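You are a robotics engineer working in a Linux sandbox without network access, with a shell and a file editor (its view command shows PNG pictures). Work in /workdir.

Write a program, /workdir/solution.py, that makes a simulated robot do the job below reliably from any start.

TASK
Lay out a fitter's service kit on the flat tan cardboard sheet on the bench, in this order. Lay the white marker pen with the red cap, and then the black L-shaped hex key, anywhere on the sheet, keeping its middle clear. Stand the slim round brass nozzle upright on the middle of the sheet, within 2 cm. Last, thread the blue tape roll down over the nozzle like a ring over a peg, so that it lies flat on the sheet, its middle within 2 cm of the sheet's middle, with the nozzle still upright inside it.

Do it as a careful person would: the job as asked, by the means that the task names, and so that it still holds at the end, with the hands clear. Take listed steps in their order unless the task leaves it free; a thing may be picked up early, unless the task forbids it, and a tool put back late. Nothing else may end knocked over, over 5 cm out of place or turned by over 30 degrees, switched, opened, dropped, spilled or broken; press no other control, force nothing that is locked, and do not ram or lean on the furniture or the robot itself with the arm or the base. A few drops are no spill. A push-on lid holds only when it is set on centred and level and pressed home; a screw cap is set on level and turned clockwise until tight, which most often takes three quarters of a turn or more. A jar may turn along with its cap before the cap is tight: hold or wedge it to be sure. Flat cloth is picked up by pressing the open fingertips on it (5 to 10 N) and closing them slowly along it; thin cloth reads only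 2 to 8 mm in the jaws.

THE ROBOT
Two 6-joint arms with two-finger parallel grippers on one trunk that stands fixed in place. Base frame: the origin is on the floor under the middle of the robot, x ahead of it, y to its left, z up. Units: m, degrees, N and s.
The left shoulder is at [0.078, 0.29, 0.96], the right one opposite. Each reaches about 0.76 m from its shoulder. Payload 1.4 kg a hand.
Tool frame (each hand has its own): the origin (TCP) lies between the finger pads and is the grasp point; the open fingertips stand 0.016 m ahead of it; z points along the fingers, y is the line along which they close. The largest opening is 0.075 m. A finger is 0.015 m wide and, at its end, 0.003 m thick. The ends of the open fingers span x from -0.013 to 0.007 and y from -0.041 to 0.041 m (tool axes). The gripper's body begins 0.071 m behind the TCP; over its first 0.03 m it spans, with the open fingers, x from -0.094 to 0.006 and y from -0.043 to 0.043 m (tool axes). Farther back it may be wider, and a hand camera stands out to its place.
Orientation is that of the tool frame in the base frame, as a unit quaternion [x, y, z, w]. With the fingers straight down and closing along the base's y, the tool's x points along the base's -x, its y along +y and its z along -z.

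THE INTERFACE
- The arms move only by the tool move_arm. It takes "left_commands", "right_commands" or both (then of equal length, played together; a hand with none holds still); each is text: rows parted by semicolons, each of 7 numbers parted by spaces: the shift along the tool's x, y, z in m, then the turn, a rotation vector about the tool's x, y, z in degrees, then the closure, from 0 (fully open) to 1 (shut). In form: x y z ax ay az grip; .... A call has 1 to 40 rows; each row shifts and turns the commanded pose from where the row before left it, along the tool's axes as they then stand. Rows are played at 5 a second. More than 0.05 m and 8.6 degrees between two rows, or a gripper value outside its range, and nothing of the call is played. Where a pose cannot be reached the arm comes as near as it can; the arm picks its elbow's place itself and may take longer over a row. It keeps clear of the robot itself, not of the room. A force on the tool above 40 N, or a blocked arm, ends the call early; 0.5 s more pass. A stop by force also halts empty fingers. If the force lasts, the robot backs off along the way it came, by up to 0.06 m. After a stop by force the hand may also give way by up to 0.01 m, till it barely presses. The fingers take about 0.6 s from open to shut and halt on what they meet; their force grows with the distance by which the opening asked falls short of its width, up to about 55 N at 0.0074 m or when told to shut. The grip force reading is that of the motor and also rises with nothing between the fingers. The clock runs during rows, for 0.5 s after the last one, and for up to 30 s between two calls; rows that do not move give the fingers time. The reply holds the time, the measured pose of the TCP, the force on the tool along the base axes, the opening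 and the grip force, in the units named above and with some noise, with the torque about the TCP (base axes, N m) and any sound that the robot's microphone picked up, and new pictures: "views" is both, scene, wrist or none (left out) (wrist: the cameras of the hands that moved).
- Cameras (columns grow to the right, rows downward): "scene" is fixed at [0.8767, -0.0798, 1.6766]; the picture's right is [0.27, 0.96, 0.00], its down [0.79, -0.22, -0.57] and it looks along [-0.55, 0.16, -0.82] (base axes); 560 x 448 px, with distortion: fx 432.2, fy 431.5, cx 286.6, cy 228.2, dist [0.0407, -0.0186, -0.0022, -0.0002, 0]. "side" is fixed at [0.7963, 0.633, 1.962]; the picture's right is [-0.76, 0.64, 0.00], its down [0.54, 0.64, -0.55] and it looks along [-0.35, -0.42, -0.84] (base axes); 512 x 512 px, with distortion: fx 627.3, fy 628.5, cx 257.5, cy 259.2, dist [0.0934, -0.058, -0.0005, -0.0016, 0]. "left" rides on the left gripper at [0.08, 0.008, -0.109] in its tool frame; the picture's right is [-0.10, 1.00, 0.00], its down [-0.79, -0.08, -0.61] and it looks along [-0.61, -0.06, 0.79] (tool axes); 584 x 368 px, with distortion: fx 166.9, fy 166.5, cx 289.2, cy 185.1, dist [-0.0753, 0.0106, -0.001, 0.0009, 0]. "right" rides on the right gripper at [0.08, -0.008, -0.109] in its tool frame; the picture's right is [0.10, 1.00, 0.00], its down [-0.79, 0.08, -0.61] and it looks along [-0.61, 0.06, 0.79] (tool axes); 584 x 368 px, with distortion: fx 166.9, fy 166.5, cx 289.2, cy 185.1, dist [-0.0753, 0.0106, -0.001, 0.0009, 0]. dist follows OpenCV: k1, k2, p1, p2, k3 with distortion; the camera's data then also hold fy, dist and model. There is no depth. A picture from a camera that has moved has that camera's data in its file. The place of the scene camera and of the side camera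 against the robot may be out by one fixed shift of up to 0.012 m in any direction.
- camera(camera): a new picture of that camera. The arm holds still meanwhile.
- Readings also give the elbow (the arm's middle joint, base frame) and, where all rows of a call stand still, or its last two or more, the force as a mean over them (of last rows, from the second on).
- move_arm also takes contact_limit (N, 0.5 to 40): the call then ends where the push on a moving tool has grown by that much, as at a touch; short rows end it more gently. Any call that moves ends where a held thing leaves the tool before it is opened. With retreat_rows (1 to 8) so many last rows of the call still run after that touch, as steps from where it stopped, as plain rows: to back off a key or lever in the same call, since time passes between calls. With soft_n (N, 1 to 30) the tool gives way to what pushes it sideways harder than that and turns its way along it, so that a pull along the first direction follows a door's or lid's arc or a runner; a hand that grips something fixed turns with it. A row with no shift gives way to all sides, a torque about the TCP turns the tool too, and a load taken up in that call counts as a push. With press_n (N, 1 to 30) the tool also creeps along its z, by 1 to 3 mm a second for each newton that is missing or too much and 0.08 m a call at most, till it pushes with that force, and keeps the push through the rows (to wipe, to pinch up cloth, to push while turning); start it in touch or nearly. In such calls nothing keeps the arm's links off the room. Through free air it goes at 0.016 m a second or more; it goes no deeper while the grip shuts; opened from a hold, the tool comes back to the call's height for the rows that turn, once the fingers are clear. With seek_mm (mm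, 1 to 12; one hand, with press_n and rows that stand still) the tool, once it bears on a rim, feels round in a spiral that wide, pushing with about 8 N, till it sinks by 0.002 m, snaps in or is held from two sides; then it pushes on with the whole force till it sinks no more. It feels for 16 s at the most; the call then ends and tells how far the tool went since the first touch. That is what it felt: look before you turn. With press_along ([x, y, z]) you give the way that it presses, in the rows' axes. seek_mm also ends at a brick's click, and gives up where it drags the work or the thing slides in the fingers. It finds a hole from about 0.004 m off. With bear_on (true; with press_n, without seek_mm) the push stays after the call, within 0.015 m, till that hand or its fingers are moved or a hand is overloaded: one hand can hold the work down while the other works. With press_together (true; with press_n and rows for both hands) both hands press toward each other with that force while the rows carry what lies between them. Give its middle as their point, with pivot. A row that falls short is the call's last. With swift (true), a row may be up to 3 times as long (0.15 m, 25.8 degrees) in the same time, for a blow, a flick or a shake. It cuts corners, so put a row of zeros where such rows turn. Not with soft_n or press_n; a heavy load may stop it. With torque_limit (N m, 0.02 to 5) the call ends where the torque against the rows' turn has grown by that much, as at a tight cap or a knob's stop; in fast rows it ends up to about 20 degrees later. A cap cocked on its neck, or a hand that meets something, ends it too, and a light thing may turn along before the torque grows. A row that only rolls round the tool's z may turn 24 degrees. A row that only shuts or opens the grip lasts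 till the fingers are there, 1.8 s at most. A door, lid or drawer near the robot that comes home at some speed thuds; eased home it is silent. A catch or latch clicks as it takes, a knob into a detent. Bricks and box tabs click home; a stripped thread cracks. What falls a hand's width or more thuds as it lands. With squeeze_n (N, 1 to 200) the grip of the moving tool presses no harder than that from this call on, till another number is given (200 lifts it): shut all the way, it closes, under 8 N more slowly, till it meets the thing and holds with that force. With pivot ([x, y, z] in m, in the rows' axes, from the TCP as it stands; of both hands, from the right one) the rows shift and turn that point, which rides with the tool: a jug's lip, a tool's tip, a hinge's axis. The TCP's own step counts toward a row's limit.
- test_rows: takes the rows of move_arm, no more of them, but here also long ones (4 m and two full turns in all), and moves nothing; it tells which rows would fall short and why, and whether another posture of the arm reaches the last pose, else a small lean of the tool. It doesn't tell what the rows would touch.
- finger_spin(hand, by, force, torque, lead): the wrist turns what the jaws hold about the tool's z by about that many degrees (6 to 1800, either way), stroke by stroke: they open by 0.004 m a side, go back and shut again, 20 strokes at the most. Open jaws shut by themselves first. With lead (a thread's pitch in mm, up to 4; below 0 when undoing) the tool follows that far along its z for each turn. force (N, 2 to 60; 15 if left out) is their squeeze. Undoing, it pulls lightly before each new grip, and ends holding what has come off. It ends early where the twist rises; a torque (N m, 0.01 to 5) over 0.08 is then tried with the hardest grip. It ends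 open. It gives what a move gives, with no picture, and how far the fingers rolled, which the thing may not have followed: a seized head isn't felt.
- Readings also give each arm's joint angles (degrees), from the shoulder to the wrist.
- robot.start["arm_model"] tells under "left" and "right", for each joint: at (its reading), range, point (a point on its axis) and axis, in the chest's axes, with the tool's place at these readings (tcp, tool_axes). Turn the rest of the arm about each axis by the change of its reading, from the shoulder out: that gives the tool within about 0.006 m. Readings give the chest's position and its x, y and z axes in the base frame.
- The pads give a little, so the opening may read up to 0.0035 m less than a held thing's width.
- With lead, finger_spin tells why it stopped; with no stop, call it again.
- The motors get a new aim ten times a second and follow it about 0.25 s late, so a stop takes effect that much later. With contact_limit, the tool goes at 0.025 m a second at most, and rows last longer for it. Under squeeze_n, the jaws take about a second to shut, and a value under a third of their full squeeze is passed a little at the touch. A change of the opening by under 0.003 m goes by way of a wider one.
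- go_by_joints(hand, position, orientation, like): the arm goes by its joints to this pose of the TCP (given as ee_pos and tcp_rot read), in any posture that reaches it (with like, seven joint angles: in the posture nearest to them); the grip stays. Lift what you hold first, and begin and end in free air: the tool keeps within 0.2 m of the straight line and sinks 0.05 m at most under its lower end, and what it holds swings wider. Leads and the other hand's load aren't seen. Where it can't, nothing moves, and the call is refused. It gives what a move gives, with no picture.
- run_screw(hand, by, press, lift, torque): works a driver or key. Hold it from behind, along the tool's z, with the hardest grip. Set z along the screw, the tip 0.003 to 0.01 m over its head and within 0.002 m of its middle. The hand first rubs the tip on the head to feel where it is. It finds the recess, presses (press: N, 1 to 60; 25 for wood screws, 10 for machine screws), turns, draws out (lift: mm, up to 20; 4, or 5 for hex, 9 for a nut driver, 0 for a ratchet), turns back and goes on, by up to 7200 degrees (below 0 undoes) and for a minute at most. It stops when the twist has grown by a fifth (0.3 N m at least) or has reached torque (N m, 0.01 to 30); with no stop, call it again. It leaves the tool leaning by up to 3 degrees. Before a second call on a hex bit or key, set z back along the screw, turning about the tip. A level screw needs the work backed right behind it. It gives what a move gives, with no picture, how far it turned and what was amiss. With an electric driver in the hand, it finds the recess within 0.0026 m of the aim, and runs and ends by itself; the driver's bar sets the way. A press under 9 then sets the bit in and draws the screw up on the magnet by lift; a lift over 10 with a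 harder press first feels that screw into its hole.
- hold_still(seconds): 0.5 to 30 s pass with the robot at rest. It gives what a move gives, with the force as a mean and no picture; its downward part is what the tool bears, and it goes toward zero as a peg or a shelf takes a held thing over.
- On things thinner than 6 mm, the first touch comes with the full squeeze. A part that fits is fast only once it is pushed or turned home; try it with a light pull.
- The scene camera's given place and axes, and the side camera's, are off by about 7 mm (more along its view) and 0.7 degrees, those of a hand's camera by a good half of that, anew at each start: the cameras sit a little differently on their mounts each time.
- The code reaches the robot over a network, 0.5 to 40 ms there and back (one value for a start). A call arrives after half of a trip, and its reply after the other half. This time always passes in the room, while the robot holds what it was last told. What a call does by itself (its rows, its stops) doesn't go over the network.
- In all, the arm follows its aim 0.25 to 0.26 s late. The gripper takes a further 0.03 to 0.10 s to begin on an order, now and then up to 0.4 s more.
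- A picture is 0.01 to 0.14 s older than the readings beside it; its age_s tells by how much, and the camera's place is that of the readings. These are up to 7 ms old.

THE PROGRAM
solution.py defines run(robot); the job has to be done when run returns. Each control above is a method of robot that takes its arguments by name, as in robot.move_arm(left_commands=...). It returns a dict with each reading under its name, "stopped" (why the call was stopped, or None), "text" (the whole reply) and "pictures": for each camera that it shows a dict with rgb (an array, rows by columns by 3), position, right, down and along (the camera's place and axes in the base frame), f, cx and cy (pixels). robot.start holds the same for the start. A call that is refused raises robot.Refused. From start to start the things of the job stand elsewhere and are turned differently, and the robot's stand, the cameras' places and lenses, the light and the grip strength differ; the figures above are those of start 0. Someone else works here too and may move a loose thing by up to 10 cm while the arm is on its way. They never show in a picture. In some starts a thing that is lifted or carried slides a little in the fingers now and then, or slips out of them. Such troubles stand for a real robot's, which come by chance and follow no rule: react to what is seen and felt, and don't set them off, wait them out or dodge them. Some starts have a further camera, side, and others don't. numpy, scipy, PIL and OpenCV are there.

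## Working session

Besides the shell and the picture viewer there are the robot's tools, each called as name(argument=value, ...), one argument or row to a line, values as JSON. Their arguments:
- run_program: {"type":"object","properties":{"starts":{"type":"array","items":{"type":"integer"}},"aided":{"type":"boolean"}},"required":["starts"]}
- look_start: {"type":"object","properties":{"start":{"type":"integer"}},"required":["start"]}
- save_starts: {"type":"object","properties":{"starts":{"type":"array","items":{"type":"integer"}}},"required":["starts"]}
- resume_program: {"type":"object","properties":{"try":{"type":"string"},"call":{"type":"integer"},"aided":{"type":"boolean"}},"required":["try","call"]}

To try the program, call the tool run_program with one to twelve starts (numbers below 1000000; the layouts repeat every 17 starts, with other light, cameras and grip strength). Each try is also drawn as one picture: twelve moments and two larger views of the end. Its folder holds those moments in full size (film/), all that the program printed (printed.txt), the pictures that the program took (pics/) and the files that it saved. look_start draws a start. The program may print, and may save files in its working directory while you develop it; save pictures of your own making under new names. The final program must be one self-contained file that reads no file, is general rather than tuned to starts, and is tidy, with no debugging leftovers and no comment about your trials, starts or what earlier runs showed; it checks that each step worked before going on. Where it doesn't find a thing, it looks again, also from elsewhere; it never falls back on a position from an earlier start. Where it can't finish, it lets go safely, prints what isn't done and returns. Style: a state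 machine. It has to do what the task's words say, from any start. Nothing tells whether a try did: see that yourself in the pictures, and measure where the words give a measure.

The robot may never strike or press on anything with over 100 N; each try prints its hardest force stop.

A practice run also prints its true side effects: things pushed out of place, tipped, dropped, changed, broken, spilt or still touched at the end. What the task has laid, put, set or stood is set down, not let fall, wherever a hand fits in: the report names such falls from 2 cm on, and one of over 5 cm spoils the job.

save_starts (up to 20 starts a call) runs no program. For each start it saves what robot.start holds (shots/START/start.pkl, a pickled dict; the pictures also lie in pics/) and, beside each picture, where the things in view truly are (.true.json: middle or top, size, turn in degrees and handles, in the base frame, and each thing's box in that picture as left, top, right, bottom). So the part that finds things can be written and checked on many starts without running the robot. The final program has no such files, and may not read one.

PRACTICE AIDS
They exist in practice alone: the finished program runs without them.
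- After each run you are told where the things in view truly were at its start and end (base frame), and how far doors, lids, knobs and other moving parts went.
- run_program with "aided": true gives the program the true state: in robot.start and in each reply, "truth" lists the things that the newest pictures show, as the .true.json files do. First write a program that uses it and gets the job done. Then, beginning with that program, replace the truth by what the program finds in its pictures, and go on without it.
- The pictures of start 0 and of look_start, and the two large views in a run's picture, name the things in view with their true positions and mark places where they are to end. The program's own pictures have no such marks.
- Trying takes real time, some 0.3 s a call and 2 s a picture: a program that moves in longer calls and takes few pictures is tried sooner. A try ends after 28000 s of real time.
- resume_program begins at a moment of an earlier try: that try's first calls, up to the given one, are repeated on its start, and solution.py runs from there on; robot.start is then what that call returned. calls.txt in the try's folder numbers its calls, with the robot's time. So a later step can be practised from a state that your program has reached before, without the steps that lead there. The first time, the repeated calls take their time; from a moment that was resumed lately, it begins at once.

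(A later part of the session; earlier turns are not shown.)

run_program(
  starts=[51,52,53,54,55,56,57,58,59,60,62,64],
  aided=true,
)

```text
start 51: the program ran to its end; ended at 190 s after 170 calls; force stops 0; side effects: none; picture: runs/013_start51/film.png
truly, at the start (base frame, m): marker pen middle [0.51, 0.437, 0.769], turned 44.0 degrees; corrugated layer pad middle [0.474, -0.006, 0.761], turned -166.0 degrees; hex key middle [0.379, -0.35, 0.762], turned 108.0 degrees; brass nozzle middle [0.391, -0.266, 0.785], turned -83.0 degrees; masking tape middle [0.397, 0.258, 0.772], turned -6.0 degrees; brass fitting middle [0.66, 0.122, 0.807], turned -26.0 degrees; brass fitting middle [0.66, 0.228, 0.807], turned 157.0 degrees; brass fitting middle [0.659, 0.086, 0.807], turned -139.0 degrees; brass fitting middle [0.659, 0.264, 0.807], turned -80.0 degrees; brass fitting middle [0.66, 0.301, 0.807], turned 157.0 degrees; brass fitting middle [0.696, 0.123, 0.807], turned -150.0 degrees
truly, at the end (base frame, m): marker pen middle [0.446, 0.102, 0.772], turned 29.0 degrees; corrugated layer pad middle [0.474, -0.006, 0.761], turned -166.0 degrees; hex key middle [0.509, -0.126, 0.765], turned 179.0 degrees; brass nozzle middle [0.472, -0.009, 0.788], turned -81.0 degrees; masking tape middle [0.47, -0.002, 0.775], turned -10.0 degrees; bench carton front flap middle [0.604, -0.475, 0.84], turned to 258.0 degrees (shut 0.0, open 240.0); brass fitting middle [0.659, 0.411, 0.807], turned 40.0 degrees; brass fitting middle [0.659, 0.448, 0.807], turned 161.0 degrees; brass fitting middle [0.66, 0.375, 0.807], turned 164.0 degrees; brass fitting middle [0.66, 0.485, 0.807], turned 90.0 degrees; brass fitting middle [0.659, 0.338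, 0.807], turned 160.0 degrees; brass fitting middle [0.66, 0.301, 0.807], turned 157.0 degrees; brass fitting middle [0.659, 0.264, 0.807], turned -80.0 degrees
truly, parts that move: bench carton front flap turns from 0 (shut) to 240 (open) degrees: 258 at the start, 258 to 258 on the way, 258 at the end; bench carton left flap turns from 0 (shut) to 240 (open) degrees: 255 at the start, 255 to 255 on the way, 255 at the end; bench carton right flap turns from 0 (shut) to 240 (open) degrees: 255 at the start, 255 to 255 on the way, 255 at the end
GRASP: the hex key is not in the hand
The kit is laid out.

start 52: the program ran to its end; ended at 182 s after 165 calls; force stops 0; side effects: none; picture: runs/013_start52/film.png
truly, at the start (base frame, m): marker pen middle [0.388, 0.386, 0.769], turned 12.0 degrees; corrugated layer pad middle [0.42, 0.0, 0.761], turned 0.0 degrees; hex key middle [0.46, -0.319, 0.762], turned 19.0 degrees; brass nozzle middle [0.478, -0.229, 0.785], turned -24.0 degrees; masking tape middle [0.367, 0.243, 0.772], turned 82.0 degrees; brass fitting middle [0.609, 0.136, 0.807], turned -139.0 degrees; brass fitting middle [0.61, 0.172, 0.807], turned -26.0 degrees; brass fitting middle [0.61, 0.278, 0.807], turned 157.0 degrees; brass fitting middle [0.646, 0.173, 0.807], turned -150.0 degrees; brass fitting middle [0.647, 0.136, 0.807], turned 159.0 degrees; brass fitting middle [0.609, 0.314, 0.807], turned -80.0 degrees; brass fitting middle [0.646, 0.277, 0.807], turned 28.0 degrees; brass fitting middle [0.61, 0.351, 0.807], turned 157.0 degrees; brass fitting middle [0.646, 0.314, 0.807], turned 85.0 degrees; brass fitting middle [0.683, 0.136, 0.807], turned -142.0 degrees; brass fitting middle [0.683, 0.172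, 0.807], turned 160.0 degrees
truly, at the end (base frame, m): marker pen middle [0.42, 0.11, 0.772], turned 15.0 degrees; corrugated layer pad middle [0.42, 0.0, 0.761], turned 0.0 degrees; hex key middle [0.432, -0.113, 0.765], turned 15.0 degrees; brass nozzle middle [0.418, -0.001, 0.788], turned -28.0 degrees; masking tape middle [0.413, 0.001, 0.775], turned 68.0 degrees; bench carton front flap middle [0.554, -0.425, 0.84], turned to 258.0 degrees (shut 0.0, open 240.0); brass fitting middle [0.609, 0.461, 0.807], turned 40.0 degrees; brass fitting middle [0.61, 0.425, 0.807], turned 164.0 degrees; brass fitting middle [0.609, 0.388, 0.807], turned 160.0 degrees; brass fitting middle [0.609, 0.498, 0.807], turned 161.0 degrees; brass fitting middle [0.61, 0.351, 0.807], turned 157.0 degrees; brass fitting middle [0.61, 0.535, 0.807], turned 90.0 degrees; brass fitting middle [0.609, 0.314, 0.807], turned -80.0 degrees; brass fitting middle [0.61, 0.278, 0.807], turned 157.0 degrees; brass fitting middle [0.647, 0.424, 0.807], turned 20.0 degrees; brass fitting middle [0.646, 0.461, 0.807], turned 42.0 degrees
truly, parts that move: bench carton front flap turns from 0 (shut) to 240 (open) degrees: 258 at the start, 258 to 258 on the way, 258 at the end; bench carton left flap turns from 0 (shut) to 240 (open) degrees: 255 at the start, 255 to 255 on the way, 255 at the end; bench carton right flap turns from 0 (shut) to 240 (open) degrees: 255 at the start, 255 to 255 on the way, 255 at the end
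The kit is laid out.

start 53: the program ran to its end; ended at 173 s after 152 calls; force stops 0; side effects: none; picture: runs/013_start53/film.png
truly, at the start (base frame, m): marker pen middle [0.472, 0.461, 0.769], turned 155.0 degrees; corrugated layer pad middle [0.498, 0.005, 0.761], turned -1.0 degrees; hex key middle [0.434, -0.407, 0.762], turned -152.0 degrees; brass nozzle middle [0.455, -0.232, 0.785], turned -44.0 degrees; masking tape middle [0.449, 0.333, 0.772], turned -179.0 degrees
truly, at the end (base frame, m): marker pen middle [0.501, 0.126, 0.771], turned 164.0 degrees; corrugated layer pad middle [0.499, 0.01, 0.761], turned -1.0 degrees; hex key middle [0.505, -0.114, 0.765], turned 178.0 degrees; brass nozzle middle [0.495, 0.005, 0.788], turned -45.0 degrees; masking tape middle [0.497, 0.01, 0.775], turned 179.0 degrees; bench carton front flap middle [0.654, -0.425, 0.84], turned to 258.0 degrees (shut 0.0, open 240.0)
truly, parts that move: bench carton front flap turns from 0 (shut) to 240 (open) degrees: 258 at the start, 258 to 258 on the way, 258 at the end; bench carton left flap turns from 0 (shut) to 240 (open) degrees: 255 at the start, 255 to 255 on the way, 255 at the end; bench carton right flap turns from 0 (shut) to 240 (open) degrees: 255 at the start, 255 to 255 on the way, 255 at the end
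The kit is laid out.

start 54: the program ran to its end; ended at 174 s after 153 calls; force stops 0; side effects: none; picture: runs/013_start54/film.png
truly, at the start (base frame, m): marker pen middle [0.506, 0.283, 0.769], turned 1.0 degrees; corrugated layer pad middle [0.442, -0.105, 0.761], turned 169.0 degrees; hex key middle [0.439, -0.483, 0.762], turned -151.0 degrees; brass nozzle middle [0.378, -0.303, 0.785], turned 90.0 degrees; masking tape middle [0.485, 0.158, 0.772], turned -87.0 degrees; brass fitting middle [0.659, 0.398, 0.807], turned 161.0 degrees; brass fitting middle [0.66, 0.435, 0.807], turned 90.0 degrees; brass fitting middle [0.659, 0.361, 0.807], turned 40.0 degrees; brass fitting middle [0.66, 0.325, 0.807], turned 164.0 degrees; brass fitting middle [0.659, 0.036, 0.807], turned -139.0 degrees; brass fitting middle [0.659, 0.288, 0.807], turned 160.0 degrees; brass fitting middle [0.66, 0.251, 0.807], turned 157.0 degrees; brass fitting middle [0.696, 0.398, 0.807], turned 156.0 degrees; brass fitting middle [0.696, 0.436, 0.807], turned -33.0 degrees; brass fitting middle [0.66, 0.072, 0.807], turned -26.0 degrees; brass fitting middle [0.696, 0.361, 0.807], turned 42.0 degrees
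truly, at the end (base frame, m): marker pen middle [0.466, 0.003, 0.771], turned 5.0 degrees; corrugated layer pad middle [0.443, -0.102, 0.761], turned 169.0 degrees; hex key middle [0.429, -0.224, 0.765], turned 169.0 degrees; brass nozzle middle [0.44, -0.104, 0.788], turned 90.0 degrees; masking tape middle [0.437, -0.099, 0.775], turned -96.0 degrees; bench carton front flap middle [0.604, -0.525, 0.84], turned to 258.0 degrees (shut 0.0, open 240.0); brass fitting middle [0.66, 0.435, 0.807], turned 90.0 degrees; brass fitting middle [0.659, 0.398, 0.807], turned 161.0 degrees; brass fitting middle [0.659, 0.361, 0.807], turned 40.0 degrees; brass fitting middle [0.66, 0.325, 0.807], turned 164.0 degrees; brass fitting middle [0.659, 0.288, 0.807], turned 160.0 degrees
truly, parts that move: bench carton front flap turns from 0 (shut) to 240 (open) degrees: 258 at the start, 258 to 258 on the way, 258 at the end; bench carton left flap turns from 0 (shut) to 240 (open) degrees: 255 at the start, 255 to 255 on the way, 255 at the end; bench carton right flap turns from 0 (shut) to 240 (open) degrees: 255 at the start, 255 to 255 on the way, 255 at the end
The kit is laid out.

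start 55: the program ran to its end; ended at 172 s after 152 calls; force stops 0; side effects: none; picture: runs/013_start55/film.png
truly, at the start (base frame, m): marker pen middle [0.482, 0.318, 0.769], turned -131.0 degrees; corrugated layer pad middle [0.524, -0.104, 0.761], turned 174.0 degrees; hex key middle [0.594, -0.447, 0.762], turned 43.0 degrees; brass nozzle middle [0.544, -0.301, 0.785], turned -71.0 degrees; masking tape middle [0.511, 0.168, 0.772], turned -168.0 degrees
truly, at the end (base frame, m): marker pen middle [0.534, 0.019, 0.772], turned -171.0 degrees; corrugated layer pad middle [0.524, -0.104, 0.761], turned 174.0 degrees; hex key middle [0.53, -0.218, 0.765], turned 8.0 degrees; brass nozzle middle [0.523, -0.105, 0.788], turned -71.0 degrees; masking tape middle [0.522, -0.101, 0.775], turned -171.0 degrees; bench carton front flap middle [0.654, -0.525, 0.84], turned to 258.0 degrees (shut 0.0, open 240.0)
truly, parts that move: bench carton front flap turns from 0 (shut) to 240 (open) degrees: 258 at the start, 258 to 258 on the way, 258 at the end; bench carton left flap turns from 0 (shut) to 240 (open) degrees: 255 at the start, 255 to 255 on the way, 255 at the end; bench carton right flap turns from 0 (shut) to 240 (open) degrees: 255 at the start, 255 to 255 on the way, 255 at the end; leak tester clamp turns from 0 (shut) to 100 (open) degrees: 100 at the start, 100 to 100 on the way, 100 at the end
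The kit is laid out.

start 56: the program ran to its end; ended at 191 s after 165 calls; force stops 0; side effects: none; picture: runs/013_start56/film.png
truly, at the start (base frame, m): marker pen middle [0.376, 0.429, 0.769], turned -82.0 degrees; corrugated layer pad middle [0.422, -0.039, 0.761], turned 5.0 degrees; hex key middle [0.361, -0.371, 0.762], turned -58.0 degrees; brass nozzle middle [0.353, -0.234, 0.785], turned -61.0 degrees; masking tape middle [0.351, 0.217, 0.772], turned 84.0 degrees; bench carton front flap middle [0.554, -0.475, 0.84], turned to 258.0 degrees (shut 0.0, open 240.0); brass fitting middle [0.61, 0.122, 0.807], turned -26.0 degrees; brass fitting middle [0.609, 0.086, 0.807], turned -139.0 degrees; brass fitting middle [0.61, 0.228, 0.807], turned 157.0 degrees; brass fitting middle [0.609, 0.264, 0.807], turned -80.0 degrees; brass fitting middle [0.61, 0.301, 0.807], turned 157.0 degrees; brass fitting middle [0.646, 0.123, 0.807], turned -150.0 degrees; brass fitting middle [0.646, 0.227, 0.807], turned 28.0 degrees; brass fitting middle [0.647, 0.086, 0.807], turned 159.0 degrees; brass fitting middle [0.609, 0.338, 0.807], turned 160.0 degrees; checked parts tray middle [0.72, -0.08, 0.793], turned -90.0 degrees
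truly, at the end (base frame, m): marker pen middle [0.41, 0.073, 0.772], turned -160.0 degrees; corrugated layer pad middle [0.422, -0.039, 0.761], turned 5.0 degrees; hex key middle [0.422, -0.136, 0.765], turned -25.0 degrees; brass nozzle middle [0.419, -0.041, 0.788], turned -56.0 degrees; masking tape middle [0.417, -0.036, 0.775], turned 84.0 degrees; bench carton front flap middle [0.554, -0.475, 0.84], turned to 258.0 degrees (shut 0.0, open 240.0); brass fitting middle [0.609, 0.448, 0.807], turned 161.0 degrees; brass fitting middle [0.609, 0.411, 0.807], turned 40.0 degrees; brass fitting middle [0.61, 0.485, 0.807], turned 90.0 degrees; brass fitting middle [0.61, 0.375, 0.807], turned 164.0 degrees; brass fitting middle [0.609, 0.338, 0.807], turned 160.0 degrees; brass fitting middle [0.61, 0.301, 0.807], turned 157.0 degrees; brass fitting middle [0.646, 0.448, 0.807], turned 156.0 degrees; brass fitting middle [0.646, 0.411, 0.807], turned 42.0 degrees; brass fitting middle [0.609, 0.264, 0.807], turned -80.0 degrees; brass fitting middle [0.646, 0.486, 0.807], turned -33.0 degrees
truly, parts that move: bench carton front flap turns from 0 (shut) to 240 (open) degrees: 258 at the start, 258 to 258 on the way, 258 at the end; bench carton left flap turns from 0 (shut) to 240 (open) degrees: 255 at the start, 255 to 255 on the way, 255 at the end; bench carton right flap turns from 0 (shut) to 240 (open) degrees: 255 at the start, 255 to 255 on the way, 255 at the end
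DESCEND: the hex key is not between the fingers
The kit is laid out.

start 57: the program ran to its end; ended at 176 s after 156 calls; force stops 0; side effects: none; picture: runs/013_start57/film.png
truly, at the start (base frame, m): marker pen middle [0.577, 0.276, 0.769], turned -100.0 degrees; corrugated layer pad middle [0.447, -0.096, 0.761], turned -174.0 degrees; hex key middle [0.433, -0.326, 0.762], turned 135.0 degrees; brass nozzle middle [0.527, -0.403, 0.785], turned -161.0 degrees; masking tape middle [0.451, 0.173, 0.772], turned -78.0 degrees; brass fitting middle [0.659, 0.036, 0.807], turned -139.0 degrees; brass fitting middle [0.66, 0.435, 0.807], turned 90.0 degrees; brass fitting middle [0.659, 0.398, 0.807], turned 161.0 degrees; bench carton front flap middle [0.604, -0.525, 0.84], turned to 258.0 degrees (shut 0.0, open 240.0); brass fitting middle [0.659, 0.361, 0.807], turned 40.0 degrees; brass fitting middle [0.66, 0.325, 0.807], turned 164.0 degrees; brass fitting middle [0.66, 0.072, 0.807], turned -26.0 degrees
truly, at the end (base frame, m): marker pen middle [0.436, 0.011, 0.772], turned -158.0 degrees; corrugated layer pad middle [0.449, -0.099, 0.761], turned -174.0 degrees; hex key middle [0.468, -0.221, 0.765], turned 171.0 degrees; brass nozzle middle [0.449, -0.098, 0.788], turned -161.0 degrees; masking tape middle [0.448, -0.096, 0.775], turned -84.0 degrees; bench carton front flap middle [0.604, -0.525, 0.84], turned to 258.0 degrees (shut 0.0, open 240.0); brass fitting middle [0.66, 0.435, 0.807], turned 90.0 degrees; brass fitting middle [0.659, 0.398, 0.807], turned 161.0 degrees; brass fitting middle [0.659, 0.361, 0.807], turned 40.0 degrees; brass fitting middle [0.66, 0.325, 0.807], turned 164.0 degrees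; brass fitting middle [0.659, 0.288, 0.807], turned 160.0 degrees
truly, parts that move: bench carton front flap turns from 0 (shut) to 240 (open) degrees: 258 at the start, 258 to 258 on the way, 258 at the end; bench carton left flap turns from 0 (shut) to 240 (open) degrees: 255 at the start, 255 to 255 on the way, 255 at the end; bench carton right flap turns from 0 (shut) to 240 (open) degrees: 255 at the start, 255 to 255 on the way, 255 at the end
The kit is laid out.

start 58: the program ran to its end; ended at 198 s after 169 calls; force stops 0; side effects: none; picture: runs/013_start58/film.png
truly, at the start (base frame, m): marker pen middle [0.524, 0.36, 0.769], turned -120.0 degrees; corrugated layer pad middle [0.47, 0.0, 0.761], turned 0.0 degrees; hex key middle [0.378, -0.298, 0.762], turned -113.0 degrees; brass nozzle middle [0.592, -0.317, 0.785], turned 0.0 degrees; masking tape middle [0.403, 0.25, 0.772], turned 173.0 degrees; brass fitting middle [0.659, 0.461, 0.807], turned 40.0 degrees; brass fitting middle [0.659, 0.498, 0.807], turned 161.0 degrees; brass fitting middle [0.66, 0.425, 0.807], turned 164.0 degrees; brass fitting middle [0.66, 0.535, 0.807], turned 90.0 degrees; brass fitting middle [0.659, 0.388, 0.807], turned 160.0 degrees; bench carton front flap middle [0.604, -0.425, 0.84], turned to 258.0 degrees (shut 0.0, open 240.0); brass fitting middle [0.66, 0.351, 0.807], turned 157.0 degrees
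truly, at the end (base frame, m): marker pen middle [0.466, 0.113, 0.772], turned -165.0 degrees; corrugated layer pad middle [0.47, 0.0, 0.761], turned 0.0 degrees; hex key middle [0.481, -0.122, 0.765], turned 180.0 degrees; brass nozzle middle [0.472, -0.002, 0.788], turned 9.0 degrees; masking tape middle [0.466, 0.004, 0.775], turned 177.0 degrees; bench carton front flap middle [0.602, -0.433, 0.84], turned to 258.0 degrees (shut 0.0, open 240.0); brass fitting middle [0.66, 0.425, 0.807], turned 164.0 degrees; brass fitting middle [0.659, 0.461, 0.807], turned 40.0 degrees; brass fitting middle [0.659, 0.388, 0.807], turned 160.0 degrees; brass fitting middle [0.659, 0.498, 0.807], turned 161.0 degrees; brass fitting middle [0.66, 0.351, 0.807], turned 157.0 degrees; brass fitting middle [0.66, 0.535, 0.807], turned 90.0 degrees; brass fitting middle [0.659, 0.314, 0.807], turned -80.0 degrees; brass fitting middle [0.66, 0.278, 0.807], turned 157.0 degrees
truly, parts that move: bench carton front flap turns from 0 (shut) to 240 (open) degrees: 258 at the start, 258 to 258 on the way, 258 at the end; bench carton left flap turns from 0 (shut) to 240 (open) degrees: 255 at the start, 255 to 256.1 on the way, 256.1 at the end; bench carton right flap turns from 0 (shut) to 240 (open) degrees: 255 at the start, 255 to 255 on the way, 255 at the end
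DESCEND: the hex key is not between the fingers
The kit is laid out.

start 59: the program ran to its end; ended at 185 s after 167 calls; force stops 0; side effects: none; picture: runs/013_start59/film.png
truly, at the start (base frame, m): marker pen middle [0.362, 0.406, 0.769], turned -51.0 degrees; corrugated layer pad middle [0.42, 0.0, 0.761], turned 0.0 degrees; hex key middle [0.374, -0.312, 0.762], turned -124.0 degrees; brass nozzle middle [0.336, -0.193, 0.785], turned -125.0 degrees; masking tape middle [0.418, 0.242, 0.772], turned 88.0 degrees; brass fitting middle [0.61, 0.172, 0.807], turned -26.0 degrees; brass fitting middle [0.609, 0.136, 0.807], turned -139.0 degrees; brass fitting middle [0.61, 0.278, 0.807], turned 157.0 degrees; brass fitting middle [0.609, 0.314, 0.807], turned -80.0 degrees; brass fitting middle [0.646, 0.173, 0.807], turned -150.0 degrees; brass fitting middle [0.647, 0.136, 0.807], turned 159.0 degrees; brass fitting middle [0.61, 0.351, 0.807], turned 157.0 degrees; bench carton front flap middle [0.554, -0.425, 0.84], turned to 258.0 degrees (shut 0.0, open 240.0); brass fitting middle [0.646, 0.277, 0.807], turned 28.0 degrees; brass fitting middle [0.646, 0.314, 0.807], turned 85.0 degrees; brass fitting middle [0.683, 0.172, 0.807], turned 160.0 degrees
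truly, at the end (base frame, m): marker pen middle [0.417, 0.1, 0.772], turned -15.0 degrees; corrugated layer pad middle [0.417, -0.016, 0.761], turned 0.0 degrees; hex key middle [0.429, -0.138, 0.765], turned 180.0 degrees; brass nozzle middle [0.415, -0.015, 0.788], turned -107.0 degrees; masking tape middle [0.421, -0.003, 0.775], turned 85.0 degrees; bench carton front flap middle [0.554, -0.425, 0.84], turned to 258.0 degrees (shut 0.0, open 240.0); brass fitting middle [0.61, 0.425, 0.807], turned 164.0 degrees; brass fitting middle [0.609, 0.461, 0.807], turned 40.0 degrees; brass fitting middle [0.609, 0.388, 0.807], turned 160.0 degrees; brass fitting middle [0.609, 0.498, 0.807], turned 161.0 degrees; brass fitting middle [0.61, 0.351, 0.807], turned 157.0 degrees; brass fitting middle [0.61, 0.535, 0.807], turned 90.0 degrees; brass fitting middle [0.609, 0.314, 0.807], turned -80.0 degrees; brass fitting middle [0.61, 0.278, 0.807], turned 157.0 degrees; brass fitting middle [0.647, 0.424, 0.807], turned 20.0 degrees; brass fitting middle [0.646, 0.461, 0.807], turned 42.0 degrees
truly, parts that move: bench carton front flap turns from 0 (shut) to 240 (open) degrees: 258 at the start, 258 to 258 on the way, 258 at the end; bench carton left flap turns from 0 (shut) to 240 (open) degrees: 255 at the start, 255 to 255 on the way, 255 at the end; bench carton right flap turns from 0 (shut) to 240 (open) degrees: 255 at the start, 255 to 255 on the way, 255 at the end
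DESCEND: the hex key is not between the fingers
The kit is laid out.

start 60: the program ran to its end; ended at 179 s after 154 calls; force stops 0; side effects: none; picture: runs/013_start60/film.png
truly, at the start (base frame, m): marker pen middle [0.517, 0.416, 0.769], turned 123.0 degrees; corrugated layer pad middle [0.475, -0.008, 0.761], turned -14.0 degrees; hex key middle [0.466, -0.369, 0.762], turned 97.0 degrees; brass nozzle middle [0.595, -0.325, 0.785], turned -139.0 degrees; masking tape middle [0.448, 0.243, 0.772], turned -96.0 degrees
truly, at the end (base frame, m): marker pen middle [0.499, 0.103, 0.772], turned 151.0 degrees; corrugated layer pad middle [0.475, -0.008, 0.761], turned -14.0 degrees; hex key middle [0.451, -0.13, 0.765], turned 151.0 degrees; brass nozzle middle [0.475, -0.009, 0.788], turned -143.0 degrees; masking tape middle [0.474, -0.007, 0.775], turned -95.0 degrees; bench carton front flap middle [0.654, -0.425, 0.84], turned to 258.0 degrees (shut 0.0, open 240.0)
truly, parts that move: bench carton front flap turns from 0 (shut) to 240 (open) degrees: 258 at the start, 258 to 258 on the way, 258 at the end; bench carton left flap turns from 0 (shut) to 240 (open) degrees: 255 at the start, 255 to 255 on the way, 255 at the end; bench carton right flap turns from 0 (shut) to 240 (open) degrees: 255 at the start, 255 to 255 on the way, 255 at the end
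The kit is laid out.

start 62: the program ran to its end; ended at 702 s after 709 calls; force stops 0; side effects: sample nozzle tipped; picture: runs/013_start62/film.png
truly, at the start (base frame, m): marker pen middle [0.445, 0.335, 0.769], turned 166.0 degrees; corrugated layer pad middle [0.47, -0.05, 0.761], turned 0.0 degrees; hex key middle [0.498, -0.337, 0.762], turned -158.0 degrees; brass nozzle middle [0.52, -0.238, 0.785], turned -153.0 degrees; masking tape middle [0.45, 0.2, 0.772], turned -90.0 degrees; brass fitting middle [0.66, 0.122, 0.807], turned -26.0 degrees; brass fitting middle [0.659, 0.086, 0.807], turned -139.0 degrees; brass fitting middle [0.66, 0.228, 0.807], turned 157.0 degrees; brass fitting middle [0.659, 0.264, 0.807], turned -80.0 degrees; brass fitting middle [0.696, 0.123, 0.807], turned -150.0 degrees; brass fitting middle [0.697, 0.086, 0.807], turned 159.0 degrees; brass fitting middle [0.66, 0.301, 0.807], turned 157.0 degrees; brass fitting middle [0.696, 0.227, 0.807], turned 28.0 degrees; brass fitting middle [0.696, 0.264, 0.807], turned 85.0 degrees; brass fitting middle [0.659, 0.338, 0.807], turned 160.0 degrees
truly, at the end (base frame, m): marker pen middle [0.472, 0.068, 0.771], turned 165.0 degrees; corrugated layer pad middle [0.475, -0.051, 0.761], turned 0.0 degrees; hex key middle [0.483, -0.173, 0.765], turned 180.0 degrees; brass nozzle middle [0.474, -0.264, 0.771], turned 177.0 degrees; masking tape middle [0.45, 0.2, 0.772], turned -90.0 degrees; bench carton front flap middle [0.604, -0.475, 0.84], turned to 258.0 degrees (shut 0.0, open 240.0); brass fitting middle [0.659, 0.448, 0.807], turned 161.0 degrees; brass fitting middle [0.659, 0.411, 0.807], turned 40.0 degrees; brass fitting middle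 [0.66, 0.485, 0.807], turned 90.0 degrees; brass fitting middle [0.66, 0.375, 0.807], turned 164.0 degrees; brass fitting middle [0.659, 0.338, 0.807], turned 160.0 degrees; brass fitting middle [0.66, 0.301, 0.807], turned 157.0 degrees; brass fitting middle [0.659, 0.264, 0.807], turned -80.0 degrees; brass fitting middle [0.696, 0.448, 0.807], turned 156.0 degrees; brass fitting middle [0.696, 0.411, 0.807], turned 42.0 degrees
truly, parts that move: bench carton front flap turns from 0 (shut) to 240 (open) degrees: 258 at the start, 258 to 258 on the way, 258 at the end; bench carton left flap turns from 0 (shut) to 240 (open) degrees: 255 at the start, 255 to 255 on the way, 255 at the end; bench carton right flap turns from 0 (shut) to 240 (open) degrees: 255 at the start, 255 to 255 on the way, 255 at the end
CARRY: stopped in row 10 (right hand): the held thing left the tool; the commanded pose is now the measured one
GRASP: the brass nozzle is not in the hand
GRASP: stopped in row 7 (right hand): the held thing left the tool; the commanded pose is now the measured one
CARRY: stopped in row 7 (right hand): the held thing left the tool; the commanded pose is now the measured one
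CARRY: the arm finds no way there
CARRY: the arm finds no way there
CARRY: the arm finds no way there
CARRY: the arm finds no way there
CARRY: the arm finds no way there
CARRY: the arm finds no way there
CARRY: the arm finds no way there
CARRY: the arm finds no way there
CARRY: the arm finds no way there
CARRY: the arm finds no way there
CARRY: the arm finds no way there
CARRY: the arm finds no way there
CARRY: the arm finds no way there
CARRY: the arm finds no way there
CARRY: the arm finds no way there
Not done: brass nozzle, tape roll

start 64: the program ran to its end; ended at 194 s after 173 calls; force stops 0; side effects: none; picture: runs/013_start64/film.png
truly, at the start (base frame, m): marker pen middle [0.42, 0.486, 0.769], turned 125.0 degrees; corrugated layer pad middle [0.442, -0.019, 0.761], turned -2.0 degrees; hex key middle [0.385, -0.257, 0.762], turned 49.0 degrees; brass nozzle middle [0.543, -0.279, 0.785], turned 179.0 degrees; masking tape middle [0.392, 0.262, 0.772], turned -101.0 degrees; brass fitting middle [0.66, 0.172, 0.807], turned -26.0 degrees; brass fitting middle [0.659, 0.136, 0.807], turned -139.0 degrees; brass fitting middle [0.66, 0.278, 0.807], turned 157.0 degrees; brass fitting middle [0.659, 0.314, 0.807], turned -80.0 degrees; brass fitting middle [0.66, 0.351, 0.807], turned 157.0 degrees; brass fitting middle [0.696, 0.173, 0.807], turned -150.0 degrees; brass fitting middle [0.697, 0.136, 0.807], turned 159.0 degrees; brass fitting middle [0.696, 0.277, 0.807], turned 28.0 degrees; brass fitting middle [0.659, 0.388, 0.807], turned 160.0 degrees; brass fitting middle [0.696, 0.314, 0.807], turned 85.0 degrees; brass fitting middle [0.697, 0.351, 0.807], turned 36.0 degrees
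truly, at the end (base frame, m): marker pen middle [0.444, 0.093, 0.772], turned 163.0 degrees; corrugated layer pad middle [0.442, -0.019, 0.761], turned -2.0 degrees; hex key middle [0.43, -0.142, 0.765], turned 13.0 degrees; brass nozzle middle [0.441, -0.021, 0.788], turned 176.0 degrees; masking tape middle [0.439, -0.016, 0.775], turned -107.0 degrees; bench carton front flap middle [0.604, -0.425, 0.84], turned to 258.0 degrees (shut 0.0, open 240.0); brass fitting middle [0.66, 0.425, 0.807], turned 164.0 degrees; brass fitting middle [0.659, 0.461, 0.807], turned 40.0 degrees; brass fitting middle [0.659, 0.388, 0.807], turned 160.0 degrees; brass fitting middle [0.659, 0.498, 0.807], turned 161.0 degrees; brass fitting middle [0.66, 0.351, 0.807], turned 157.0 degrees; brass fitting middle [0.66, 0.535, 0.807], turned 90.0 degrees; brass fitting middle [0.659, 0.314, 0.807], turned -80.0 degrees; brass fitting middle [0.66, 0.278, 0.807], turned 157.0 degrees
truly, parts that move: bench carton front flap turns from 0 (shut) to 240 (open) degrees: 258 at the start, 258 to 258 on the way, 258 at the end; bench carton left flap turns from 0 (shut) to 240 (open) degrees: 255 at the start, 255 to 255 on the way, 255 at the end; bench carton right flap turns from 0 (shut) to 240 (open) degrees: 255 at the start, 255 to 255 on the way, 255 at the end
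GRASP: the hex key is not in the hand
The kit is laid out.
```

```bash
cd /workdir && cut -c1-230 runs/013_start62/log.txt | sed -n 14,75p; python ev.py '013*' | cut -c1-700; cat t_path.py; cat rp.py
```

```text
#84 101s cpu0.1 set_down hex r tool(462 -155 20 h-0 t10 r-0) off[-1. -1.  0.] gap 4.6 held(465 -160 6 y180 t0) -> RELEASE
#91 107s cpu0.9 release hex r at(463 -161 6 y179 t0) sheet(466 -50 3 y-0 t0) TRUE(467 -162 5 y179 t0) -> CHOOSE
#91 107s cpu0.2 plan bra r target(511 -237 25 h-0 t20 r0) open 0.050 -> APPROACH
#96 111s cpu0.7 approach bra r at(514 -238 25 y-0 t0) TRUE(520 -238 25 y-153 t0) -> DESCEND
#100 115s cpu0.1 descend bra r at(514 -236 25 y-0 t0) TRUE(520 -238 25 y-153 t0) -> GRASP
#103 119s cpu0.3 grasp bra r tool(508 -237 65 h-1 t19 r-0) off[-2. -1. 40.] gap 21.3 held(511 -237 65 y-1 t1) TRUE(516 -239 64 y-153 t1) INH[-5. -2.  2.] -> CARRY
#104 122s cpu0.0 carry bra r tool(462 -51 68 h-0 t20 r-0) off[-1. -2. 39.] gap 0.0 held(465 -51 67 y-0 t1) TRUE(516 -239 64 y-153 t1) INH[ -47. -187.   21.] -> TROUBLE stopped in row 10 (right hand): the held thing left the tool; 
#109 126s cpu0.7 recover bra r at(524 -97 14 y-167 t97) TRUE(529 -97 14 y-64 t97) -> CHOOSE
#109 126s cpu2.2 plan bra r target(535 -95 19 h13 t20 r0) open 0.042 DETOUR -> APPROACH
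#114 131s cpu0.7 approach bra r at(524 -97 14 y-164 t97) TRUE(529 -97 14 y-64 t97) -> DESCEND
#117 135s cpu0.1 descend bra r at(524 -96 14 y-165 t97) TRUE(529 -97 14 y-64 t97) -> GRASP
#126 145s cpu0.0 grasp bra r tool(532 -92 61 h15 t20 r0) off[-3.  1. 42.] gap 0.0 held(521 -95 56 y-166 t97) TRUE(529 -97 14 y-64 t97) INH[ 7. -4. 42.] -> TROUBLE the brass nozzle is not in the hand
#131 149s cpu0.7 recover bra r at(529 -97 14 y-169 t97) TRUE(533 -97 14 y-54 t97) -> CHOOSE
#131 149s cpu2.3 plan bra r target(537 -95 19 h11 t35 r0) open 0.042 DETOUR -> APPROACH
#135 153s cpu0.8 approach bra r at(527 -96 14 y-167 t97) TRUE(533 -97 14 y-54 t97) -> DESCEND
#138 157s cpu0.1 descend bra r at(527 -98 14 y-167 t97) TRUE(533 -97 14 y-54 t97) -> GRASP
#147 168s cpu0.0 grasp bra r tool(537 -95 60 h14 t35 r-0) off[ 1.  1. 42.] gap 0.0 held(525 -98 56 y-166 t97) TRUE(533 -97 14 y-54 t97) INH[18. -1. 39.] -> TROUBLE stopped in row 7 (right hand): the held thing left the tool; the c
#152 171s cpu0.7 recover bra r at(532 -96 14 y-168 t97) TRUE(535 -97 13 y-52 t97) -> CHOOSE
#152 171s cpu2.0 plan bra r target(543 -94 19 h12 t20 r0) open 0.042 DETOUR -> APPROACH
#156 175s cpu0.8 approach bra r at(534 -96 14 y-167 t97) TRUE(535 -97 13 y-52 t97) -> DESCEND
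#159 179s cpu0.1 descend bra r at(534 -97 14 y-167 t97) TRUE(535 -97 13 y-52 t97) -> GRASP
#169 190s cpu0.3 grasp bra r tool(542 -94 57 h14 t19 r0) off[-2. -0. 38.] gap 14.4 held(531 -97 53 y-167 t98) TRUE(532 -98 50 y-48 t98) INH[ 0. -1.  3.] -> CARRY
#170 192s cpu0.1 carry bra r tool(524 -112 70 h27 t19 r0) off[ 26. 138.  54.] gap 0.0 held(514 -117 65 y-154 t98) TRUE(532 -98 50 y-48 t98) INH[-18.   9.  22.] -> TROUBLE stopped in row 7 (right hand): the held thing left the tool
#175 196s cpu0.8 recover bra r at(568 -81 11 y-167 t97) TRUE(572 -82 12 y86 t100) -> CHOOSE
#175 196s cpu2.4 plan bra r target(577 -79 16 h13 t35 r0) open 0.032 DETOUR -> APPROACH
#180 202s cpu0.8 approach bra r at(569 -81 11 y-174 t97) TRUE(572 -82 12 y86 t100) -> DESCEND
#183 205s cpu0.1 descend bra r at(569 -79 11 y-170 t97) TRUE(572 -82 12 y86 t100) -> GRASP
#194 216s cpu0.3 grasp bra r tool(575 -78 50 h11 t34 r-0) off[-3. -0. 34.] gap 13.9 held(565 -79 46 y-166 t98) TRUE(567 -80 46 y89 t101) INH[-1. -1.  1.] -> CARRY
#198 221s cpu0.7 carry bra r tool(468 -251 55 h100 t35 r0) off[-1.  0. 40.] gap 14.0 held(469 -260 51 y-81 t97) TRUE(474 -263 48 y-180 t99) INH[ 5. -4. -0.] -> SET_DOWN
#204 228s cpu0.1 set_down bra r tool(470 -250 18 h100 t35 r0) off[1. 0. 3.] gap 14.0 held(471 -260 14 y-83 t97) -> RELEASE
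#209 233s cpu0.7 release bra r at(471 -260 10 y-81 t97) sheet(472 -50 3 y-0 t0) TRUE(475 -265 11 y-178 t97) -> CHOOSE
#209 233s cpu0.2 plan bra r target(467 -237 15 h-81 t40 r0) open 0.042 -> APPROACH
#213 242s cpu0.6 approach bra r at(470 -263 10 y-81 t97) TRUE(475 -265 11 y-178 t97) -> DESCEND
#216 245s cpu0.1 descend bra r at(470 -264 10 y-82 t97) TRUE(475 -265 11 y-178 t97) -> GRASP
#225 255s cpu0.3 grasp bra r tool(466 -242 59 h-82 t40 r-0) off[-1. -1. 44.] gap 14.0 held(469 -265 52 y-85 t97) TRUE(473 -266 52 y-179 t97) INH[-1.  4.  1.] -> CARRY
#225 255s cpu0.2 carry bra r tool(466 -242 59 h-82 t40 r-0) off[   3. -196.    9.] gap 14.0 held(469 -265 52 y-85 t97) TRUE(473 -266 52 y-179 t97) INH[-1.  4.  1.] -> TROUBLE the arm finds no way there
#225 255s cpu0.0 recover bra r at(469 -265 52 y-85 t97) TRUE(473 -266 52 y-179 t97) -> CARRY
#229 256s cpu0.7 carry bra r tool(467 -237 58 h-80 t40 r-0) off[ 1.  0. 40.] gap 14.0 held(470 -260 51 y-81 t97) TRUE(474 -264 50 y-177 t97) INH[-3.  3.  4.] -> SET_DOWN
#237 265s cpu0.1 set_down bra r tool(467 -236 18 h-80 t40 r-0) off[1. 1. 0.] gap 14.0 held(471 -259 11 y-80 t97) -> RELEASE
#242 270s cpu0.8 release bra r at(470 -264 10 y-80 t97) sheet(472 -50 3 y0 t0) TRUE(473 -263 11 y-177 t97) -> CHOOSE
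#242 270s cpu0.2 plan bra r target(466 -241 15 h-80 t40 r0) open 0.042 -> APPROACH
#246 272s cpu0.8 approach bra r at(470 -262 10 y-80 t97) TRUE(473 -263 11 y-177 t97) -> DESCEND
#249 276s cpu0.1 descend bra r at(470 -262 10 y-80 t97) TRUE(473 -263 11 y-177 t97) -> GRASP
#257 284s cpu0.3 grasp bra r tool(465 -239 60 h-80 t40 r-1) off[-2. -0. 45.] gap 14.2 held(469 -262 53 y-87 t97) TRUE(472 -265 52 y-176 t97) INH[-2.  3.  3.] -> CARRY
#257 284s cpu0.2 carry bra r tool(465 -239 60 h-80 t40 r-1) off[   1. -194.   10.] gap 14.2 held(469 -262 53 y-87 t97) TRUE(472 -265 52 y-176 t97) INH[-2.  3.  3.] -> TROUBLE the arm finds no way there
#257 284s cpu0.0 recover bra r at(469 -262 53 y-87 t97) TRUE(472 -265 52 y-176 t97) -> CARRY
#261 286s cpu0.7 carry bra r tool(467 -237 58 h-80 t40 r0) off[ 1.  0. 41.] gap 14.1 held(471 -260 51 y-79 t97) TRUE(473 -263 52 y-176 t97) INH[-3.  2.  2.] -> SET_DOWN
#268 294s cpu0.1 set_down bra r tool(466 -237 18 h-80 t40 r-0) off[-0.  0.  0.] gap 14.1 held(470 -260 11 y-82 t97) -> RELEASE
#273 299s cpu0.6 release bra r at(469 -261 11 y-80 t97) sheet(472 -50 3 y0 t0) TRUE(472 -263 11 y-177 t97) -> CHOOSE
#273 299s cpu0.2 plan bra r target(465 -238 15 h-80 t40 r0) open 0.042 -> APPROACH
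#277 301s cpu0.6 approach bra r at(470 -262 11 y-80 t97) TRUE(472 -263 11 y-177 t97) -> DESCEND
#280 304s cpu0.1 descend bra r at(469 -261 11 y-80 t97) TRUE(472 -263 11 y-177 t97) -> GRASP
#289 314s cpu0.3 grasp bra r tool(465 -238 61 h-80 t40 r-0) off[-1. -0. 46.] gap 14.1 held(469 -262 54 y-82 t97) TRUE(471 -264 53 y-176 t97) INH[-2.  2.  2.] -> CARRY
#289 314s cpu0.2 carry bra r tool(465 -238 61 h-80 t40 r-0) off[   1. -193.   10.] gap 14.1 held(469 -262 54 y-82 t97) TRUE(471 -264 53 y-176 t97) INH[-2.  2.  2.] -> TROUBLE the arm finds no way there
#289 314s cpu0.0 recover bra r at(469 -262 54 y-82 t97) TRUE(471 -264 53 y-176 t97) -> CARRY
#293 315s cpu0.7 carry bra r tool(466 -237 58 h-80 t40 r0) off[ 0. -1. 41.] gap 14.1 held(470 -261 51 y-80 t97) TRUE(473 -263 52 y-177 t97) INH[-3.  2.  1.] -> SET_DOWN
#301 324s cpu0.1 set_down bra r tool(466 -237 17 h-80 t41 r-0) off[ 0. -0. -0.] gap 14.1 held(470 -260 10 y-82 t97) -> RELEASE
#306 328s cpu0.7 release bra r at(470 -260 10 y-86 t97) sheet(472 -50 3 y0 t0) TRUE(474 -264 11 y177 t97) -> CHOOSE
#306 328s cpu0.2 plan bra r target(468 -237 15 h-86 t40 r0) open 0.042 -> APPROACH
#310 331s cpu0.8 approach bra r at(471 -263 10 y-86 t97) TRUE(474 -264 11 y177 t97) -> DESCEND
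#313 334s cpu0.1 descend bra r at(471 -263 10 y-86 t97) TRUE(474 -264 11 y177 t97) -> GRASP
#321 343s cpu0.3 grasp bra r tool(465 -241 60 h-86 t40 r-1) off[-4. -2. 45.] gap 13.8 held(467 -264 53 y-92 t97) TRUE(469 -265 53 y176 t97) INH[-1.  2.  1.] -> CARRY
013_start51 #70 recover:hex  moved hex ke [ 11. -23.   0.] yaw+25 t0
013_start52 #18 approach:mar moved marker [37. 35.  0.] yaw+1 t0; #22 approach:mar moved marker [6. 5. 0.] yaw+0 t0; #42 slide marker [-7. 16. -0.] tilt 3; #79 slide hex ke [ 2.  6. -1.] tilt 1; #111 slide brass  [ 5.  5. -1.] tilt 1; #142 slide maskin [-7.  3. 12.] tilt 10
013_start53 #34 slide marker [-1. -5.  2.] tilt 1; #69 slide hex ke [ 0. -7. -0.] tilt 0; #100 slide brass  [-2. -3.  2.] tilt 1; #113 release:bras moved marker [ 2.  8. -1.] yaw+0 t18; #113 release:bras moved corrug [1. 6. 0.] yaw+0 t0; #129 slide maskin [ 1. -4.  4.] tilt 1
013_start54 #132 slide maskin [2. 0. 4.] tilt 1
013_start55 #33 slide marker [-3.  3.  2.] tilt 6; #71 slide hex ke [  7. -10.  -2.] tilt 1; #103 slide brass  [-1. -9.  1.] tilt 0; #129 slide maskin [-5.  6. -1.] tilt 2
013_start56 #56 approach:hex moved hex ke [ 2. -8.  0.] yaw+0 t1; #59 descend:hex  moved hex ke [ 15. -57.  -1.] yaw+6 t0; #82 slide hex ke [-5. -5.  2.] tilt 0; #113 slide brass  [-2. -5.  2.] tilt 1
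013_start57 #37 slide marker [ 6. -6. -1.] tilt 4; #103 slide brass  [-6. -7.  3.] tilt 1; #133 slide maskin [-2.  7. -3.] tilt 1
013_start58 #38 slide marker [ 3. -8. -2.] tilt 4; #64 descend:hex  moved hex ke [ 61. -74.   0.] yaw-13 t0; #117 slide brass  [ 4.  2. -0.] tilt 0; #145 slide maskin [-6. -4.  4.] tilt 1
013_start59 #33 slide marker [ 8. 17. -3.] tilt 1; #48 release:mark moved corrug [-2. -7.  0.] yaw+0 t0; #60 descend:hex  moved hex ke [  3. -70.   0.] yaw-5 t0; #84 slide hex ke [-2. -4. -0.] tilt 1; #145 slide maskin [ 1. 15.  1.] tilt 1; #158 release:tape moved corrug [-1. -9.  0.] yaw+0 t0; #158 release:tape moved hex ke [-1. -8.  0.] yaw+0 t0; #158 release:tape moved brass  [-1. -7.  0.] yaw+0 t0
013_start60 #68 slide hex ke [-1. -6. -0.] tilt 1; #97 slide brass  [-4. -6.  1.] tilt 1
013_start62 #35 slide marker [ 0. -5.  1.] tilt 1; #103 STOP in row 10 (right hand): the held thing left the tool; #146 STOP in row 7 (right hand): the held thing left the tool;; #149 recover:bras moved marker [ 4.  7. -1.] yaw+0 t36; #169 STOP in row 7 (right hand): the held thing left the tool;; #195 slide brass  [-1. -4.  3.] tilt 99
013_start64 #34 slide marker [-7. -4.  3.] tilt 3; #71 recover:hex  moved hex ke [ 50. -55.   0.] yaw-14 t180; #91 slide hex ke [-1. -4. -0.] tilt 179; #120 slide brass  [ 3. -5. -0.] tilt 1; #150 slide maskin [ 1. -6.  2.] tilt 1
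from rp import *
run,idx=sys.argv[1],int(sys.argv[2]); s,c=load(run)
for i,st,vs,w,tr in replay(run,idx): pass
n,kw,o,st=c[idx]; side='left' if 'left_commands' in kw else 'right'
r=dict(s)
for x in c[:idx]: r.update(x[2])
w.readings=r; ch=w.chains[side]; T=ch.forward(w.angles(side))[0]
for row in kw[side+'_commands'].split(';')[::1]:
    v=np.array(row.split(),float); T=T@pose(v[:3],radians(v[3:6])); q,ok=ch.inverse(T[None]); U=w.calibration.tool(side,q[0])
    e,b=hand_balls(0.02)
    print((U[:3,3]*1000).round(),'h%.0f t%.0f'%(np.degrees(heading_of(U)),np.degrees(np.arctan2(-U[2,0],-U[2,2]))),np.degrees(q[0]).round(),ok[0],'low %.0f'%((apply(U,b[:,:3])[:,2]-b[:,3]).min()*1000))
print(o[side+'_joint angles'],o['time_s'],r['time_s'],np.degrees([ch.low,ch.high]).round())
# replay the pictures of a run through the perception
import pickle, sys, numpy as np, cv2
from core import *
NM={'marker pen':MARKER,'hex key':KEY,'brass nozzle':NOZZLE,'masking tape':TAPE}
def load(run):
    start,calls=pickle.load(open('runs/%s/log.pkl'%run,'rb'))
    return start,calls
def dec(p): return {n:{**q,'rgb':cv2.imdecode(q['rgb'],1)} for n,q in p.items()}
def replay(run, upto=10**9):
    start,calls=load(run); w=World(start); truth={}
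    def tr(o):
        for t in o.get('truth') or []:
            if t['name']!='brass fitting': truth[t['name']]=t
    tr(start)
    yield -1,'start',w.see(start['pictures']),w,truth
    pics={}
    for i,(name,kw,o,state) in enumerate(calls):
        if i>upto: return
        w.readings.update(o)
        if o.get('pictures'):
            pics.update(dec(o['pictures'])); tr(o)
            if i+1==len(calls) or calls[i+1][0]!='camera' or calls[i+1][1]['camera'] in pics:
                yield i,state,w.see(pics),w,truth; pics={}
def true_frame(t):
    th=NM[t['name']]; x,y,z=t['centre']; F=level(x,y,z-0.76,radians(t['yaw']))
    if th is KEY:
        if t['tilt']>90: F=F@pose(turn=(np.pi,0,0))
        F=F@level(0.0115,-0.0105)
    return F
def overlay(th,v,F,sz=200,half=None):
    px=v.project(apply(F,np.vstack(th.parts))); c=px.mean(0); h=half or max(20,np.ptp(px,axis=0).max()*0.9); s=sz/2/h
    M=np.array([[s,0,sz/2-s*c[0]],[0,s,sz/2-s*c[1]]])
    a=cv2.warpAffine(v.rgb,M,(sz,sz),flags=cv2.INTER_CUBIC).clip(0,255).astype(np.uint8)
    e=np.dstack([getattr(v,th.colour)*255]*3); e[v.hand]=(0,0,120)
    b=cv2.warpAffine(e.astype(np.float32),M,(sz,sz),flags=cv2.INTER_NEAREST).astype(np.uint8)
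    for p in th.parts:
        q=v.project(apply(F,p))*s+M[:,2]; cv2.polylines(b,[cv2.convexHull(q.astype(np.int32))],True,(255,0,0),1)
    return np.vstack([a,b])
```

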